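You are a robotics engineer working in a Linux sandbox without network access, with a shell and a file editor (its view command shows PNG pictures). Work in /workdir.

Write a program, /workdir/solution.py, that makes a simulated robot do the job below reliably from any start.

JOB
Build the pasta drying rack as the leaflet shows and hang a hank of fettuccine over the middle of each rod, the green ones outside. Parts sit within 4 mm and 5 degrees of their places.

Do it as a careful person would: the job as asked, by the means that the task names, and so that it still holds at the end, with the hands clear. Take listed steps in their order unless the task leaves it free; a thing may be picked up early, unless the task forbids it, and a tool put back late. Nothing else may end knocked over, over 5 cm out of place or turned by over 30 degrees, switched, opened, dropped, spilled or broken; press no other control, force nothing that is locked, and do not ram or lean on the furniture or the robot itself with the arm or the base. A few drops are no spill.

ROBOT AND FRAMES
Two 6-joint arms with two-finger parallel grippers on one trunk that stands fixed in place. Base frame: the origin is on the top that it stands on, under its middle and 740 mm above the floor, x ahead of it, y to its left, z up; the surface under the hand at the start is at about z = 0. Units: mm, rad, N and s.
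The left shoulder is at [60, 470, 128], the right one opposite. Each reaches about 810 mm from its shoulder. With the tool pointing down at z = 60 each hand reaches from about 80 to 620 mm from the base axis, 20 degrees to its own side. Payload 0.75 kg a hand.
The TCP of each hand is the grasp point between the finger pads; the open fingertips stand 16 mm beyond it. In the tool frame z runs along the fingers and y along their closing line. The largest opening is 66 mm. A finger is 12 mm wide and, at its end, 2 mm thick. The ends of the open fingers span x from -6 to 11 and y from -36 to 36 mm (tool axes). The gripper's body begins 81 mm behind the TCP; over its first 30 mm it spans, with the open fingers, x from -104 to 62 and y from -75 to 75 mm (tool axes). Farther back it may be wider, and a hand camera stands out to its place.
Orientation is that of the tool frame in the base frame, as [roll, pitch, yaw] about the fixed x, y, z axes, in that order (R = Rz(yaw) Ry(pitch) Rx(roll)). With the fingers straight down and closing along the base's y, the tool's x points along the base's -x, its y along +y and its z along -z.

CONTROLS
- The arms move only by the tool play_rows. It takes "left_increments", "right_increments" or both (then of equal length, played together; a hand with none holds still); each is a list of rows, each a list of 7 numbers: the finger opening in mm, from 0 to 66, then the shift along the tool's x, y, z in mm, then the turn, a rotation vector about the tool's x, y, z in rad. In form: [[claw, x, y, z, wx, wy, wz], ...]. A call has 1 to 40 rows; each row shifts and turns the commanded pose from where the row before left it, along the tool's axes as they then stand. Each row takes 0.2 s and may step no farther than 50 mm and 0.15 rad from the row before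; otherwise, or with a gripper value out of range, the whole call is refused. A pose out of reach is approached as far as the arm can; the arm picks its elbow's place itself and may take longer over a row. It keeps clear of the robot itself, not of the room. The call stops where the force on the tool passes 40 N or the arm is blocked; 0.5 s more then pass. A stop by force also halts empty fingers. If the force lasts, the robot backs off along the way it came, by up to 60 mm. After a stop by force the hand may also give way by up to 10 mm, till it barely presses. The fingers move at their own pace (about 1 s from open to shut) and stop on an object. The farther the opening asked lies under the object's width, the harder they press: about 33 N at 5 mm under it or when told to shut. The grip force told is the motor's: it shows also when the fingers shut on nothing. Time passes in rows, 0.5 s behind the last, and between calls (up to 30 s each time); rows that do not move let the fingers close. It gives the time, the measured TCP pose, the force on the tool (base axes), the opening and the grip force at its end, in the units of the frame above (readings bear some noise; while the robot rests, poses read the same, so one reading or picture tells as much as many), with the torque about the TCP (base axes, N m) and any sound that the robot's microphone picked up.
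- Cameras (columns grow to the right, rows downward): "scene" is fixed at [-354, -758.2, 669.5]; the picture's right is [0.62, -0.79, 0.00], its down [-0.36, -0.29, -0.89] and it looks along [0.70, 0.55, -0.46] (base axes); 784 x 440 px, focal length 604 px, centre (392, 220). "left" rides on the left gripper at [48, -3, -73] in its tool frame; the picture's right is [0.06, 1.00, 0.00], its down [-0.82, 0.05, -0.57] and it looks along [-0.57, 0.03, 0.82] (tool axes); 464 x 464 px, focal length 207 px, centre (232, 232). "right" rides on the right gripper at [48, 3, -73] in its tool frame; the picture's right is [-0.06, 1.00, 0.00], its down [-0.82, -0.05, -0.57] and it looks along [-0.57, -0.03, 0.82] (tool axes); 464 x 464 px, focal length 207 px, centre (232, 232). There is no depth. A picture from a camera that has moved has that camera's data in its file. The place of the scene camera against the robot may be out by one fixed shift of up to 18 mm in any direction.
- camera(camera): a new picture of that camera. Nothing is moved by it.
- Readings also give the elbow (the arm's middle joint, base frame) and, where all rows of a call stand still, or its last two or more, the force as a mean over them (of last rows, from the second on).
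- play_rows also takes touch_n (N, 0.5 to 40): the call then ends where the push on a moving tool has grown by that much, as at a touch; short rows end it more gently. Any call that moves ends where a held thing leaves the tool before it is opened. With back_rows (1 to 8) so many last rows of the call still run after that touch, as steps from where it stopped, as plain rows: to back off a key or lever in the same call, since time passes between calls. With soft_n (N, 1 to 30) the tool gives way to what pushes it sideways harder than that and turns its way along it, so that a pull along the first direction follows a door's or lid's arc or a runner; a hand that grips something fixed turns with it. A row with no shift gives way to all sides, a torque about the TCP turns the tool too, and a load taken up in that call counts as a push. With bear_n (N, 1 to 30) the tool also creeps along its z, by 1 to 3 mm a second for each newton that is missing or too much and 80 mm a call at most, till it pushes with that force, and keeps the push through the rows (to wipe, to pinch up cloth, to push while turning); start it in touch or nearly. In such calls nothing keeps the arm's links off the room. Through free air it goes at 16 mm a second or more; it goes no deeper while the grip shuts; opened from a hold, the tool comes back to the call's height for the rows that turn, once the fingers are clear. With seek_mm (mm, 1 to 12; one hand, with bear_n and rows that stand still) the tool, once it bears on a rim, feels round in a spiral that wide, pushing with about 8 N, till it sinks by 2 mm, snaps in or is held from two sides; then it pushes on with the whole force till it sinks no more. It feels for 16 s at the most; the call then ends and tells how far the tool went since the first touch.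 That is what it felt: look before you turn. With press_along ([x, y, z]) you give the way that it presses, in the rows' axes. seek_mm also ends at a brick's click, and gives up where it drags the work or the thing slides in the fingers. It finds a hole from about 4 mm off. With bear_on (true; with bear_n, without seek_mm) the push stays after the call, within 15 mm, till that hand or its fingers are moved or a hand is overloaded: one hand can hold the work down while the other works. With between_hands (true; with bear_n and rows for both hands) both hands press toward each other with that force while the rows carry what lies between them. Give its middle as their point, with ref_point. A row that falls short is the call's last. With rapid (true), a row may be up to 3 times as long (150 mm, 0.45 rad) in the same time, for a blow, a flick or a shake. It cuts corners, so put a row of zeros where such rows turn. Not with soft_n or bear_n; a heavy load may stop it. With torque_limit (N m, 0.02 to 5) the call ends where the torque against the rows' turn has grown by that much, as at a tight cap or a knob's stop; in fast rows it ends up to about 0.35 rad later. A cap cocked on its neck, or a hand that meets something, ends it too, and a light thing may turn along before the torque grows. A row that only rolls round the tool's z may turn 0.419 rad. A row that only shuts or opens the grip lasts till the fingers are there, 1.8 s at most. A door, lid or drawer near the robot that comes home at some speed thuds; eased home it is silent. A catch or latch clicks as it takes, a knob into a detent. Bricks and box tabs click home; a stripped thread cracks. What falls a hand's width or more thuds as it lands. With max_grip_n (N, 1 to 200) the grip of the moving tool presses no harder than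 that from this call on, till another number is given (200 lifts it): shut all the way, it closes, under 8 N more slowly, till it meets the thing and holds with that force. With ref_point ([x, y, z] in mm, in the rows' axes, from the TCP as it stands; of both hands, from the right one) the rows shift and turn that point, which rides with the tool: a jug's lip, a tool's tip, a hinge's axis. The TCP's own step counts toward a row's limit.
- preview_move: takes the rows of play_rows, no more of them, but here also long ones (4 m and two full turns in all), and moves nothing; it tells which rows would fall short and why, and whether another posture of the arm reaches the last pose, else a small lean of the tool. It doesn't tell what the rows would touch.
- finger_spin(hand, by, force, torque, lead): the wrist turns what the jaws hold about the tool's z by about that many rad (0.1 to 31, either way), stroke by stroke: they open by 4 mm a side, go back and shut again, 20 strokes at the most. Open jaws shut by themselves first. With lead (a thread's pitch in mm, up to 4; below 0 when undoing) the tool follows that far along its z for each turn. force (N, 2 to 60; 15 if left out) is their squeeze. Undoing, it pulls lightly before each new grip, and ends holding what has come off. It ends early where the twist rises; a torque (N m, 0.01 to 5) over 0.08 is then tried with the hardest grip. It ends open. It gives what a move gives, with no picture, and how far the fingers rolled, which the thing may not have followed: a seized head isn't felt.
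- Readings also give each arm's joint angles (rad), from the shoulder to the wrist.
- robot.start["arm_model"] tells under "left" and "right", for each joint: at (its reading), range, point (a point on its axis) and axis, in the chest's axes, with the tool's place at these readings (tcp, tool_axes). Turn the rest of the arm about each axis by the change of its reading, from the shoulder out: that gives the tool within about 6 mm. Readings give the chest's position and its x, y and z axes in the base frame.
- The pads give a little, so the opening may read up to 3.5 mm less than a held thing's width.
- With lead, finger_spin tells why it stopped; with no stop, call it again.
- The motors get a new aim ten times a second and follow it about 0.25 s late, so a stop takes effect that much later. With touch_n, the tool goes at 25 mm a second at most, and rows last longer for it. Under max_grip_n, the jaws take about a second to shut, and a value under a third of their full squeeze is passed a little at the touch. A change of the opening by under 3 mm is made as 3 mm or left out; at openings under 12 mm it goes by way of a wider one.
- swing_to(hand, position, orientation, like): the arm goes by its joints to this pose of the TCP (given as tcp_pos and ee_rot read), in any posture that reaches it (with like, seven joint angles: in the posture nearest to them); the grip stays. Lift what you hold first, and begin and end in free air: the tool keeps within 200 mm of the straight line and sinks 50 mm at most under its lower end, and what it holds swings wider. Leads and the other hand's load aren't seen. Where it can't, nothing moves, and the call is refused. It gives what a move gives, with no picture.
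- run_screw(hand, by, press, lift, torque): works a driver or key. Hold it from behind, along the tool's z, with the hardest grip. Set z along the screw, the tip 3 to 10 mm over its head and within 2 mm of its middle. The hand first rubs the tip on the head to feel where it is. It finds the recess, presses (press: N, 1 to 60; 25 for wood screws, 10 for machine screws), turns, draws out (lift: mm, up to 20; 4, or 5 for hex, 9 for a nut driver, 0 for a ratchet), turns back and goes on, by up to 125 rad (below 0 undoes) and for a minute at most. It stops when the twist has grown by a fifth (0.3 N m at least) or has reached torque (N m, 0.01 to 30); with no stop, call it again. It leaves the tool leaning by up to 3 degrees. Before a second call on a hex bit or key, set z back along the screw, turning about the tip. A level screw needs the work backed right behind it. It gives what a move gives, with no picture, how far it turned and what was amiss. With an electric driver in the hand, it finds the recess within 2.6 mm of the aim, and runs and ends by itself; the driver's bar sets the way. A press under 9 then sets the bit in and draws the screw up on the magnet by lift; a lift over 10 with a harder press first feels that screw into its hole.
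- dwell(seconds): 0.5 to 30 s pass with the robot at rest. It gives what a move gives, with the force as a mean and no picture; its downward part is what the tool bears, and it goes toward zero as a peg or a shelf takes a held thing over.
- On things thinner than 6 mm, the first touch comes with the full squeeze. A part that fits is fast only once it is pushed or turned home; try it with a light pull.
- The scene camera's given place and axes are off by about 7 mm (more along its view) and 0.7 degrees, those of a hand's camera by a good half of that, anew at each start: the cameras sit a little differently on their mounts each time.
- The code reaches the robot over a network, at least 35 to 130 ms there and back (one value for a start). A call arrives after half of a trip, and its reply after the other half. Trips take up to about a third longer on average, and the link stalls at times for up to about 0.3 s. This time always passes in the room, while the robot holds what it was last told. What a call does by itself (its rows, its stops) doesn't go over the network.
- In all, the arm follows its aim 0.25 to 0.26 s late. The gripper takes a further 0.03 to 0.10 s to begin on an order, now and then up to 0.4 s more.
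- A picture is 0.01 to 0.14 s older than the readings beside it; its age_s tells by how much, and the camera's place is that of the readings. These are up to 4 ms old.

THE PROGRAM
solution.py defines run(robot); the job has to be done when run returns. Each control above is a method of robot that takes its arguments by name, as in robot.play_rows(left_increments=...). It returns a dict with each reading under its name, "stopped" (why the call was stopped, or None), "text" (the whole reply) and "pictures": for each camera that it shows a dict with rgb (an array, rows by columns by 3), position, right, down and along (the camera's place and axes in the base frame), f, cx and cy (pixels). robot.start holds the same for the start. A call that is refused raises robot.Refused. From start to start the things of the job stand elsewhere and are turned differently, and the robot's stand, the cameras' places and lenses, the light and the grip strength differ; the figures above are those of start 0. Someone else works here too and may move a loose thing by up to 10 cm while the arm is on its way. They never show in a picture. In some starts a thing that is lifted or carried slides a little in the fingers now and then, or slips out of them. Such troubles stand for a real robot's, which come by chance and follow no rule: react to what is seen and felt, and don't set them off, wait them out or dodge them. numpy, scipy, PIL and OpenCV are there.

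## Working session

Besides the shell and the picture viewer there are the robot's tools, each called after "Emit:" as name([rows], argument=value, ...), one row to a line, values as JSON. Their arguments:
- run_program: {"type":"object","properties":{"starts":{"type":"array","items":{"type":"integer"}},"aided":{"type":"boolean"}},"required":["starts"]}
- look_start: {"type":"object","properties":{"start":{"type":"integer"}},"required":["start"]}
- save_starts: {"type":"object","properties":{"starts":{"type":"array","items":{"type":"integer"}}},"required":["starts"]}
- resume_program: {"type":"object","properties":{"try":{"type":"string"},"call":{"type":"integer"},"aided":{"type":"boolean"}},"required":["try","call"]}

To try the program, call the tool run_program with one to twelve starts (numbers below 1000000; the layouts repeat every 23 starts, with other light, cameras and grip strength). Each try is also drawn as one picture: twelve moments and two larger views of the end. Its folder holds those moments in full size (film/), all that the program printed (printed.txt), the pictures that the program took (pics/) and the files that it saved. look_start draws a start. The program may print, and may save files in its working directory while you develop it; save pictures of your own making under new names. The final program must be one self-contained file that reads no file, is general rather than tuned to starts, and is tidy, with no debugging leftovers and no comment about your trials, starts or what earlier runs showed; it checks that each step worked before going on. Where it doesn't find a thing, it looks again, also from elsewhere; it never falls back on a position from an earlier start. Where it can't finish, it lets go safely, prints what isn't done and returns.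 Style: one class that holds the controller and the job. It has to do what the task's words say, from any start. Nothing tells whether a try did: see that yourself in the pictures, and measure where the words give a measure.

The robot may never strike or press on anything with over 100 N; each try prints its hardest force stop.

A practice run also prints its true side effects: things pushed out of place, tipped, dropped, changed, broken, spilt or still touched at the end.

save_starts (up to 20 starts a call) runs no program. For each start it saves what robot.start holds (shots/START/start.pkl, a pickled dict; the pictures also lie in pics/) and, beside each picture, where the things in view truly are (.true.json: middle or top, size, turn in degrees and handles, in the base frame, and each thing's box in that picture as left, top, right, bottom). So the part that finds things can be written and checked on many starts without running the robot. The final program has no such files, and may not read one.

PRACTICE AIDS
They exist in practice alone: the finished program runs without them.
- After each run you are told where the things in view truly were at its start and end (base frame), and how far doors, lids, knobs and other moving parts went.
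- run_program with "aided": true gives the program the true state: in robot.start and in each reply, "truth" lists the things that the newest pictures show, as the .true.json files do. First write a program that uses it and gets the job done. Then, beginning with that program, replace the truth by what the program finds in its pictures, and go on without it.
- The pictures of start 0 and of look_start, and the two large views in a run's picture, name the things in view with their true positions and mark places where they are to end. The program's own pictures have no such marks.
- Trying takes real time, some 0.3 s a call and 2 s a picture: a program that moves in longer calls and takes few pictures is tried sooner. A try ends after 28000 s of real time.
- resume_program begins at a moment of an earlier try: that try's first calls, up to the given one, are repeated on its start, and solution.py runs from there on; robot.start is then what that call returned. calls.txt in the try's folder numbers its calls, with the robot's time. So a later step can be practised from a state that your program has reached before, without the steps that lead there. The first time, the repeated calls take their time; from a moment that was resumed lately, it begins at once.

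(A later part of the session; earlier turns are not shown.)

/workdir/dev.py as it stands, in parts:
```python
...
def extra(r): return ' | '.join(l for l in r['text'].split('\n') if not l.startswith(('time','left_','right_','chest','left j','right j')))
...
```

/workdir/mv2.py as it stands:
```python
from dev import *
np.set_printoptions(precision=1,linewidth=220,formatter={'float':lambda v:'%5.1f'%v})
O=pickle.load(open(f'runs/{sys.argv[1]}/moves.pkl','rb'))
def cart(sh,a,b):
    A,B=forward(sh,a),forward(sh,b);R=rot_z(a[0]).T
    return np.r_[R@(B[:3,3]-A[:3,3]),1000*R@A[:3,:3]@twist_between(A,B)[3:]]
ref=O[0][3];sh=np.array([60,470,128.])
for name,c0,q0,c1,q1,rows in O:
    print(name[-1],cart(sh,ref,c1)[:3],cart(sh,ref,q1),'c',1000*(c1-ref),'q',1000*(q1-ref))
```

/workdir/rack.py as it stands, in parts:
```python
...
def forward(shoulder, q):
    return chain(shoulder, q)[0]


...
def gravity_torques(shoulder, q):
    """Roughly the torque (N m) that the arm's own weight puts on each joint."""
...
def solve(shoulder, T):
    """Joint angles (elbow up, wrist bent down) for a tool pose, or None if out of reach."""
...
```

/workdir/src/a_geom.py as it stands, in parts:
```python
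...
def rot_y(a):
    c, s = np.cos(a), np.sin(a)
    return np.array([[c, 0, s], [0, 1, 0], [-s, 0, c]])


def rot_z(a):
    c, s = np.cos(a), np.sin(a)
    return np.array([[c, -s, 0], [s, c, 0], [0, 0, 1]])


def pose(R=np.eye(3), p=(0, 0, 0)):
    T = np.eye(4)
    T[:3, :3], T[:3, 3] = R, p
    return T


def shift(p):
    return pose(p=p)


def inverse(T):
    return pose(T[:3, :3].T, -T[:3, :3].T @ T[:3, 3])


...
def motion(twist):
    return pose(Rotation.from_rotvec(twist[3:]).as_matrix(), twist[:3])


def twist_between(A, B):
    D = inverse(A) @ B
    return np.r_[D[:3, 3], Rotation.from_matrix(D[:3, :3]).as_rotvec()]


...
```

```bash
cd /workdir; python3 mv2.py 019_start0
```

```text
o [  0.0   0.0   0.0] [ -0.7  -1.5 -14.7  -0.7  26.3  -2.7] c [  0.0   0.0   0.0   0.0   0.0   0.0] q [ -2.9  25.7   7.5  -2.5  -6.8   2.0]
0 [  1.5   0.0  -0.0] [ -1.0  -1.5 -14.8  -0.5  28.3  -2.7] c [  0.0   4.5  -6.0   0.3   1.4  -0.4] q [ -2.9  25.3   7.4  -1.6  -4.4   1.1]
0 [  3.0   0.0  -0.0] [ -0.9  -1.2 -14.6   1.0  28.1  -2.4] c [  0.0   9.1 -12.0   0.6   2.9  -0.7] q [ -2.8  25.2   6.8   1.4  -3.9  -0.8]
0 [  4.5   0.0   0.0] [ -0.0  -1.1 -13.5   0.7  24.2  -2.4] c [  0.0  13.6 -18.0   1.0   4.4  -1.1] q [ -2.4  25.3   4.5  -0.1  -5.6   0.8]
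0 [  6.0   0.0   0.0] [  1.6  -1.1 -11.1   0.3  19.2  -4.4] c [  0.0  18.2 -24.0   1.3   5.9  -1.4] q [ -1.6  25.3  -2.1  -4.3  -3.8   6.5]
0 [  4.5   0.0   0.0] [  1.6  -1.1 -10.9   0.3  19.2  -4.4] c [  0.0  13.6 -18.0   1.0   4.4  -1.1] q [ -1.7  25.3  -2.8  -4.0  -3.1   6.0]
0 [  3.0   0.0  -0.0] [  1.8  -1.1 -10.9   0.3  19.2  -4.4] c [  0.0   9.1 -12.0   0.6   2.9  -0.7] q [ -1.6  25.7  -3.3  -4.0  -2.9   6.1]
0 [  1.5   0.0  -0.0] [  1.4  -1.2 -11.3   0.5  21.2  -4.4] c [  0.0   4.5  -6.0   0.3   1.4  -0.4] q [ -1.9  25.6  -2.6  -3.0  -1.6   5.0]
0 [  0.0   0.0   0.0] [  0.0  -1.2 -13.4   0.7  24.2  -4.4] c [  0.0   0.0   0.0  -0.0  -0.0   0.0] q [ -2.1  25.3   4.1  -3.1  -5.0   5.3]
0 [ -1.5   0.0  -0.0] [ -1.7  -1.4 -14.9   1.1  29.1  -4.4] c [  0.0  -4.5   6.0  -0.3  -1.4   0.4] q [ -2.8  23.8   9.4  -1.3  -3.9   3.3]
0 [ -3.0   0.0   0.0] [ -3.7  -0.2 -15.4   1.1  29.1  -4.4] c [  0.0  -9.1  11.9  -0.6  -2.8   0.7] q [  0.4  18.5  18.3  -6.4  -7.2  10.5]
0 [ -4.5   0.0   0.0] [ -5.1  -0.2 -15.2   1.1  29.1  -4.4] c [  0.0 -13.6  17.8  -0.9  -4.2   1.0] q [  0.4  13.9  23.7  -6.6  -8.0  10.8]
0 [ -6.0   0.0  -0.0] [ -6.4  -0.3 -15.3   1.1  29.1  -4.4] c [  0.0 -18.2  23.7  -1.2  -5.5   1.4] q [  0.2  10.2  29.0  -6.7  -9.6  10.7]
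0 [ -4.5   0.0   0.0] [ -6.5  -0.3 -15.2   1.1  29.1  -2.4] c [  0.0 -13.6  17.8  -0.9  -4.2   1.0] q [ -0.4   9.8  29.2  -3.2  -9.6   5.6]
0 [ -3.0   0.0   0.0] [ -6.6  -0.2 -15.1   1.1  29.1  -2.4] c [  0.0  -9.1  11.9  -0.6  -2.8   0.7] q [ -0.2   9.4  29.4  -3.3  -9.4   5.9]
0 [ -1.5   0.0  -0.0] [ -5.7  -0.1 -14.2   1.0  28.1  -3.4] c [  0.0  -4.5   6.0  -0.3  -1.4   0.4] q [  0.6  10.3  25.2  -5.4  -7.0   9.0]
0 [  0.0   0.0   0.0] [ -4.3  -0.3 -12.1   0.6  23.2  -2.4] c [  0.0   0.0   0.0  -0.0  -0.0   0.0] q [ -0.2  10.1  20.1  -3.5  -6.8   5.6]
1 [  0.0   1.5  -0.0] [ -4.3   1.3 -11.9   1.3  21.1  -3.8] c [  4.1   0.0  -0.0  -5.8   0.4   8.3] q [  4.3   9.3  21.4 -11.3  -8.7  17.6]
1 [  0.0   3.0   0.0] [ -4.3   2.6 -11.8   0.5  21.2  -4.4] c [  8.3   0.0  -0.0 -11.5   0.9  16.6] q [  8.5   9.4  20.9 -19.1  -7.6  27.8]
1 [  0.0   4.5   0.0] [ -4.1   3.7 -11.7   0.5  21.2  -4.4] c [ 12.4   0.1  -0.1 -17.2   1.4  24.9] q [ 11.5   9.7  20.1 -23.1  -6.8  33.8]
1 [  0.0   6.0   0.0] [ -4.1   4.6 -11.4   0.5  21.2  -4.4] c [ 16.5   0.2  -0.2 -23.0   1.9  33.1] q [ 14.1   9.5  19.3 -26.4  -5.5  38.7]
1 [  0.0   4.5   0.0] [ -4.0   4.6 -11.3   0.5  21.2  -2.4] c [ 12.4   0.1  -0.1 -17.2   1.4  24.9] q [ 13.3   9.5  18.9 -22.4  -5.4  32.9]
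1 [  0.0   3.0   0.0] [ -3.9   4.0 -11.3   0.4  21.2  -0.4] c [  8.3   0.0  -0.0 -11.5   0.9  16.6] q [ 11.1   9.7  18.6 -16.6  -5.9  24.4]
1 [  0.0   1.5  -0.0] [ -3.8   2.6 -11.4   0.4  21.2   0.6] c [  4.1   0.0  -0.0  -5.8   0.4   8.3] q [  6.8  10.1  18.4  -9.5  -6.7  14.0]
1 [  0.0   0.0   0.0] [ -3.7   2.0 -11.3   0.4  21.2  -0.4] c [  0.0   0.0   0.0  -0.0  -0.0   0.0] q [  5.4  10.2  18.0  -8.8  -6.4  13.0]
1 [  0.0  -1.5  -0.0] [ -3.7   0.1 -11.2   0.4  21.2  -0.4] c [ -4.1   0.0  -0.0   5.8  -0.4  -8.3] q [  0.3  10.2  17.6  -1.6  -6.6   2.6]
1 [  0.0  -3.0   0.0] [ -3.8  -1.5 -11.3  -1.1  21.3  -0.7] c [ -8.3   0.0  -0.0  11.6  -0.8 -16.6] q [ -3.4  10.0  18.3   0.3  -7.1  -2.8]
1 [  0.0  -4.5   0.0] [ -3.7  -2.1 -11.2   0.4  21.2   0.6] c [-12.4   0.1  -0.1  17.4  -1.2 -25.0] q [ -6.1  10.1  17.8   8.4  -7.3 -12.1]
1 [  0.0  -6.0   0.0] [ -3.5  -4.4 -10.9   0.4  21.2   0.6] c [-16.5   0.2  -0.2  23.2  -1.5 -33.3] q [-12.5  10.3  16.3  17.6  -6.7 -25.3]
1 [  0.0  -4.5   0.0] [ -3.4  -5.1 -10.8   1.4  21.1  -1.7] c [-12.4   0.1  -0.1  17.4  -1.2 -25.0] q [-14.0  10.7  15.5  18.3  -6.3 -24.8]
1 [  0.0  -3.0   0.0] [ -3.1  -3.8 -10.7   0.5  21.2  -2.4] c [ -8.3   0.0  -0.0  11.6  -0.8 -16.6] q [ -9.9  11.3  14.3  10.0  -5.2 -14.2]
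1 [  0.0  -1.5  -0.0] [ -3.2  -2.4 -10.5   0.3  19.2  -4.4] c [ -4.1   0.0  -0.0   5.8  -0.4  -8.3] q [ -5.2  10.1  16.0   0.0  -7.1  -0.1]
1 [  0.0   0.0   0.0] [ -3.1  -1.1 -10.4   2.0  19.0  -3.0] c [  0.0   0.0   0.0  -0.0  -0.0   0.0] q [ -3.0  10.3  15.5   1.8  -6.8   0.0]
2 [  0.0   0.0   3.0] [ -4.0  -1.1 -11.1   0.7  24.2  -4.4] c [  0.0  -3.8  -5.8   2.1   9.6  -2.3] q [ -1.8  10.0  16.1  -2.8  -1.7   5.0]
2 [  0.0   0.0   6.0] [ -4.6  -1.3 -10.8  -0.2  31.3  -7.7] c [  0.0  -7.6 -11.7   4.1  19.2  -4.6] q [ -1.0  10.2  11.5  -7.3  10.1  11.1]
2 [  0.0   0.0   9.0] [ -4.1  -1.2  -8.6  -0.1  33.2  -5.7] c [  0.0 -11.3 -17.7   6.0  28.8  -6.8] q [ -1.3   9.2   3.9  -1.7  20.4   3.8]
2 [  0.0   0.0  12.0] [ -4.0  -1.1  -7.5   0.2  37.2  -2.7] c [  0.0 -14.8 -23.8   7.9  38.4  -8.9] q [ -2.2   9.1  -1.7   5.8  29.7  -6.2]
2 [  0.0   0.0  15.0] [ -3.8  -1.1  -5.3   0.3  38.2  -3.7] c [  0.0 -18.3 -30.0   9.6  48.0 -10.9] q [ -2.0   7.2  -7.6   6.1  38.6  -5.9]
2 [  0.0   0.0  18.0] [ -3.5  -1.1  -2.7  -1.3  38.4  -4.9] c [  0.0 -21.7 -36.3  11.3  57.7 -12.9] q [ -0.9   5.1 -14.2   2.4  47.7  -2.4]
2 [  0.0   0.0  15.0] [ -3.3  -1.0  -2.3   0.2  37.2  -3.7] c [  0.0 -18.3 -30.0   9.6  48.0 -10.9] q [ -1.7   4.7 -14.8   7.2  47.2  -7.1]
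2 [  0.0   0.0  12.0] [ -1.8  -0.7  -1.0   1.0  28.1  -1.4] c [  0.0 -14.8 -23.8   7.9  38.4  -8.9] q [ -1.8   4.5 -15.1  10.0  38.5 -10.5]
2 [  0.0   0.0   9.0] [ -1.0  -0.6  -0.6   0.3  19.2  -4.4] c [  0.0 -11.3 -17.7   6.0  28.8  -6.8] q [ -0.3   3.6 -11.4   0.8  27.2   1.3]
2 [  0.0   0.0   6.0] [ -0.6  -0.5  -0.8   1.6  14.0  -3.0] c [  0.0  -7.6 -11.7   4.1  19.2  -4.6] q [ -1.1   3.5  -8.2   4.1  18.8  -2.1]
2 [  0.0   0.0   3.0] [ -1.0  -0.5  -2.5   1.4  12.1  -3.0] c [  0.0  -3.8  -5.8   2.1   9.6  -2.3] q [ -1.0   4.0  -1.8   1.8   9.9   0.3]
2 [  0.0   0.0   0.0] [ -1.0  -0.3  -3.8   0.3   9.1  -3.8] c [  0.0   0.0   0.0  -0.0  -0.0   0.0] q [  0.5   4.7   3.4  -5.2   1.5   8.0]
2 [  0.0   0.0  -3.0] [ -1.6  -0.2  -6.1   0.9   5.1  -3.0] c [  0.0   3.9   5.7  -2.2  -9.6   2.4] q [  0.1   4.8  13.5  -5.9 -12.8   8.9]
2 [  0.0   0.0  -6.0] [ -0.8  -0.2  -9.7   1.0   7.1  -3.0] c [  0.0   8.0  11.3  -4.4 -19.2   5.0] q [  0.2  12.6  15.3  -7.7 -20.5  11.1]
2 [  0.0   0.0  -9.0] [ -1.3  -0.2 -11.9   1.0   7.1  -1.0] c [  0.0  12.1  16.9  -6.8 -28.7   7.6] q [ -0.6  14.1  21.4  -5.5 -28.3   7.4]
2 [  0.0   0.0 -12.0] [ -0.8  -0.3 -15.6   1.0   7.1  -1.0] c [  0.0  16.3  22.3  -9.3 -38.3  10.3] q [ -0.9  21.0  25.9  -8.0 -39.6   9.9]
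2 [  0.0   0.0 -15.0] [ -1.2  -0.3 -18.9   1.0   7.1  -5.0] c [  0.0  20.6  27.6 -11.9 -47.9  13.2] q [  0.5  24.9  33.0 -19.2 -49.8  24.9]
2 [  0.0   0.0 -18.0] [ -0.6  -0.3 -21.2   1.0   7.1  -3.0] c [  0.0  25.0  32.9 -14.6 -57.4  16.2] q [ -0.3  29.9  34.7 -16.8 -56.9  21.0]
2 [  0.0   0.0 -15.0] [ -1.2  -0.4 -21.7   0.3   9.1  -3.8] c [  0.0  20.6  27.6 -11.9 -47.9  13.2] q [  0.2  29.4  36.3 -19.9 -55.7  24.1]
2 [  0.0   0.0 -12.0] [ -2.9  -0.5 -23.2   0.3  19.2  -4.4] c [  0.0  16.3  22.3  -9.3 -38.3  10.3] q [  0.1  29.5  37.1 -17.9 -46.6  22.4]
2 [  0.0   0.0  -9.0] [ -4.0  -0.3 -23.9   1.1  28.1  -4.4] c [  0.0  12.1  16.9  -6.8 -28.7   7.6] q [  0.2  29.7  35.2 -13.7 -36.0  18.5]
2 [  0.0   0.0  -6.0] [ -4.4  -0.1 -23.9  -0.1  33.2  -3.7] c [  0.0   8.0  11.3  -4.4 -19.2   5.0] q [  1.0  29.8  32.8 -13.9 -28.6  17.6]
2 [  0.0   0.0  -3.0] [ -4.0   0.1 -22.0   0.2  37.2  -2.7] c [  0.0   3.9   5.7  -2.2  -9.6   2.4] q [  1.0  29.5  24.3  -8.6 -16.0  11.5]
2 [  0.0   0.0   0.0] [ -4.2   0.0 -20.9   0.3  38.2  -2.7] c [  0.0   0.0   0.0  -0.0  -0.0   0.0] q [  0.8  27.3  22.7  -7.0 -11.3   9.8]
k [  0.0   0.0   0.0] [ -1.3   1.0  -3.6   0.9   5.1  -0.0] c [  0.0   0.0   0.0  -0.0  -0.0   0.0] q [  2.5   2.2   7.8  -3.2  -4.7   5.6]
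k [  0.0   0.0   0.0] [ -2.2   1.4  -3.7   0.9   5.1  -0.0] c [  0.0   0.0   0.0  -0.0  -0.0   0.0] q [  3.5  -0.3  11.4  -4.8  -5.7   7.9]
k [  0.0   0.0   0.0] [ -1.3   1.4  -3.2   0.9   5.1  -0.0] c [  0.0   0.0   0.0  -0.0  -0.0   0.0] q [  3.4   1.9   6.7  -4.0  -3.2   6.9]
k [  0.0   0.0   0.0] [ -1.9   1.2  -2.8   0.9   5.1  -1.0] c [  0.0   0.0   0.0  -0.0  -0.0   0.0] q [  3.2  -0.4   8.4  -5.1  -2.4   8.5]
k [  1.0   0.0  -0.0] [  0.1   1.4  -3.4  -0.0   5.2  -0.8] c [  0.0   3.0  -4.0   0.2   1.0  -0.2] q [  4.1   6.3   1.6  -7.5  -2.3  10.5]
k [  1.0   0.0  -0.0] [ -0.2   1.8  -3.7  -0.0   5.2  -0.8] c [  0.0   3.0  -4.0   0.2   1.0  -0.2] q [  5.3   5.8   3.4  -9.5  -3.4  13.4]
k [  1.0   1.0   0.0] [ -1.0   2.9  -3.4  -0.0   5.2  -0.8] c [  2.7   3.0  -4.0  -3.6   1.2   5.3] q [  8.3   2.9   6.1 -13.6  -2.9  19.3]
k [  1.0   1.0   0.0] [ -1.0   2.3  -3.4  -0.0   5.2  -0.8] c [  2.7   3.0  -4.0  -3.6   1.2   5.3] q [  6.5   3.0   6.0 -11.1  -3.0  15.7]
k [  0.0   0.0   0.0] [ -1.5   2.2  -4.6  -0.0   5.2  -0.8] c [  0.0   0.0   0.0  -0.0  -0.0   0.0] q [  6.5   3.1  10.2 -12.1  -7.3  16.8]
k [  0.0   0.0   0.0] [ -2.3   1.8  -4.1   1.6   5.0   0.6] c [  0.0   0.0   0.0  -0.0  -0.0   0.0] q [  4.1  -0.0  12.5  -3.8  -7.2   7.5]
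t [  0.0   0.0   0.0] [ -2.3   1.8  -4.4   1.8   7.0   0.6] c [  0.0   0.0   0.0  -0.0  -0.0   0.0] q [  4.0   1.0  11.4  -2.9  -5.1   6.6]
t [  0.0   0.0   0.0] [ -2.3   1.7  -4.6   1.8   7.0   0.6] c [  0.0   0.0   0.0  -0.0  -0.0   0.0] q [  3.8   1.1  12.0  -2.7  -5.8   6.3]
t [  0.0   0.0   0.0] [ -2.4   1.8  -4.5   0.3   7.1  -0.7] c [  0.0   0.0   0.0  -0.0  -0.0   0.0] q [  5.1   0.8  12.0  -8.8  -5.0  12.7]
t [  0.0   0.0   0.0] [ -2.5   1.7  -4.8   0.3   7.1  -0.7] c [  0.0   0.0   0.0  -0.0  -0.0   0.0] q [  4.8   1.0  12.8  -8.7  -6.1  12.5]
```

```bash
cd /workdir && cat > mv3.py <<'E'
from dev import *
from scipy.optimize import least_squares
np.set_printoptions(precision=1,linewidth=220)
O=pickle.load(open('runs/017_start0/moves.pkl','rb'));O2=pickle.load(open('runs/019_start0/moves.pkl','rb'))
SH={'left':np.array([60,470,128.]),'right':np.array([60,-470,128.])}
sets=[]
for name in SH:
    D=[o for o in O if o[0]==name];T0=forward(SH[name],D[0][2]);N=pose(rot_y(np.pi),T0[:3,3])
    sets.append((name,N,[(forward(SH[name],o[3]),o[4],o[5],o[2]) for o in D],inverse(T0)))
N=sets[0][1];sets.append(('left',N,[(forward(SH['left'],o[3]),o[4],o[5],o[2]) for o in O2 if o[0]!='peck' and o[0]!='rest'],inverse(shift(10*Z)@N)))
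def res(x,show=False):
    f=x[:6]*1e-3;g=x[6:12]*1e-3;f2=x[12:18]*1e-3;out=[]
    for name,N,D,back in sets:
        d=x[18:24] if name=='left' else x[24:30];C0=shift(d[:3])@N@motion(np.r_[0,0,0,d[3:]*1e-3]);sh=SH[name]
        for C,q1,rows,q0 in D:
            c=solve(sh,C0@back@C);tau=gravity_torques(sh,q1);c=c+g*tau;F=np.abs(f+f2*np.abs(tau));p=np.clip(q0,c-F,c+F)
            A,B=forward(sh,q1),forward(sh,p);R=rot_z(q1[0]).T
            out.append(np.r_[R@(A[:3,3]-B[:3,3]),250*R@A[:3,:3]@twist_between(B,A)[3:]])
    if show: return np.array(out)
    return np.r_[np.ravel(out),x[6:18]*.1,x[[21,22,23,27,28,29]]*1]
r=least_squares(res,np.r_[2.5,10,8,2.6,4,3,0,2,3,0,0,0,np.zeros(6),0,0,10,0,0,0,0,0,10,0,0,0],loss='soft_l1',f_scale=.7,diff_step=None,x_scale=1,max_nfev=25);x=r.x
print('f',x[:6],'g',x[6:12],'f2',x[12:18],'D',x[18:24],x[24:30]);R=res(x,True);print(R[:58].std(0),R[58:116].std(0),R[116:].std(0))
for name,N,D,back in sets:
    print(N[:3,3],gravity_torques(SH[name],D[0][1]))
print(R[[i for i,o in enumerate(O) if o[5]>5]])
E
python3 mv3.py
```

```text
Traceback (most recent call last):
  File "/workdir/mv3.py", line 21, in <module>
    r=least_squares(res,np.r_[2.5,10,8,2.6,4,3,0,2,3,0,0,0,np.zeros(6),0,0,10,0,0,0,0,0,10,0,0,0],loss='soft_l1',f_scale=.7,diff_step=None,x_scale=1,max_nfev=25);x=r.x
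  File "/workdir/mv3.py", line 16, in res
    c=solve(sh,C0@back@C);tau=gravity_torques(sh,q1);c=c+g*tau;F=np.abs(f+f2*np.abs(tau));p=np.clip(q0,c-F,c+F)
                                                       ~^~~~~~
TypeError: unsupported operand type(s) for +: 'NoneType' and 'float'
```

```bash
cd /workdir && sed -i 's/^SH=/rack.JOINT_LOW[:]=-9;rack.JOINT_HIGH[:]=9\nSH=/' mv3.py && python3 mv3.py
```

```text
f [2.4 4.  3.  2.4 4.1 2.8] g [-0.   2.2  2.6  9.7  1.7  0. ] f2 [ 0.   1.3  1.3  1.4 -1.4  0. ] D [ 0.1  0.1  8.6  2.4 -1.2  2.8] [ 0.6 -0.2  3.8 -0.1 -0.2 -4. ]
[0.5 0.7 0.7 0.5 0.6 0.6] [0.5 0.7 1.1 0.5 0.8 0.7] [0.3 0.4 0.4 0.2 0.3 0.3]
[286.9  28.  226.9] [ 0.   8.   3.6  0.  -0.   0. ]
[ 317.1 -271.8  251.9] [ 0.   4.3  3.7 -0.  -0.  -0. ]
[286.9  28.  226.9] [ 0.   5.9  3.9  0.   0.5 -0. ]
[[ 0.3 -0.2 -0.7  0.4  0.7  0.1]
 [ 0.4  2.  -0.2 -0.4  0.3  1.6]
 [-0.4 -0.6  0.4 -0.3 -0.2 -0.6]
 [-0.7  0.4  1.1 -0.1 -0.   0.2]
 [-0.5 -0.8  0.5 -0.3  0.2 -0.8]
 [ 0.   0.3 -0.7  0.   0.8 -0.8]
 [-0.1 -1.2 -0.1 -0.2  1.1 -0.2]
 [-0.   1.1  0.2  0.3 -0.2  0. ]
 [ 0.5  1.   0.3 -0.6  0.3  0.7]
 [ 0.6  0.4  0.3  1.1  0.7  0. ]
 [-0.3 -0.   1.2  0.  -1.  -0.3]
 [-1.1  0.3 -0.6 -0.8  1.1 -0.4]
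 [-0.1  2.4 -0.2 -0.4  1.1 -0. ]
 [ 0.3  0.5  0.8  0.3  0.9 -0.5]
 [ 0.1  0.7 -0.4  0.1 -0.7  1.5]
 [ 0.6 -0.4 -0.1  1.   0.1  1. ]]
```

```bash
cd /workdir && python3 - <<'E'
from dev import *
log,sn=pickle.load(open('runs/012_start0/dev.pkl','rb'))
for n,name,k,r in log:
    if n in (79,81,98,33,16): print(n,name,{a:(len(v) if isinstance(v,list) else v) for a,v in k.items()},r['left_tcp_pos'],extra(r)[:700], list(r.keys()) if n==16 else '')
E
```

```text
Traceback (most recent call last):
  File "<stdin>", line 4, in <module>
KeyError: 'left_tcp_pos'
```

```bash
cd /workdir && python3 - <<'E'
from dev import *
log,sn=pickle.load(open('runs/012_start0/dev.pkl','rb'))
for n,name,k,r in log:
    if n in (79,81,98,33,17): print(n,name,{a:(len(v) if isinstance(v,list) else v) for a,v in k.items()},r.get('left_tcp_pos'),extra(r)[:700], list(r.keys()) if n==17 else '')
E
```

```text
17 play_rows {'left_increments': 1, 'max_grip_n': 200} [420.3, 222.2, 83.2]  ['stopped', 'text', 'time', 'left_tcp_pos', 'left_ee_rot', 'left_ft_force', 'left_mean force', 'left_torque', 'left_gripper_width', 'left_gripper_force', 'left_joint angles', 'left_elbow', 'right_tcp_pos', 'right_ee_rot', 'right_ft_force', 'right_mean force', 'right_torque', 'right_gripper_width', 'right_gripper_force', 'right_joint angles', 'right_elbow', "left joints allow a turn about the tool's z of", 'chest position', 'chest axes', 'truth']
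33 play_rows {'left_increments': 5, 'bear_n': 12, 'press_along': 3, 'seek_mm': 4} [435.8, -114.5, 92.2] the left tool went since the first touch: [-0.1, -0.2, -20.2] | stopped in row 5 (left hand): it sank and bears again, or is held from two sides; the commanded pose is now the measured one 
79 play_rows {'left_increments': 17} [300.8, -14.9, 213.4] left hand out of reach, approached as far as the arm can: row 10 (row 10: the arm would meet the robot's body; short by 14.0 mm and 0.087 rad) 
81 play_rows {'right_increments': 2} [300.8, -14.8, 213.6]  
98 play_rows {'right_increments': 8} [300.4, -14.0, 215.8]  
```

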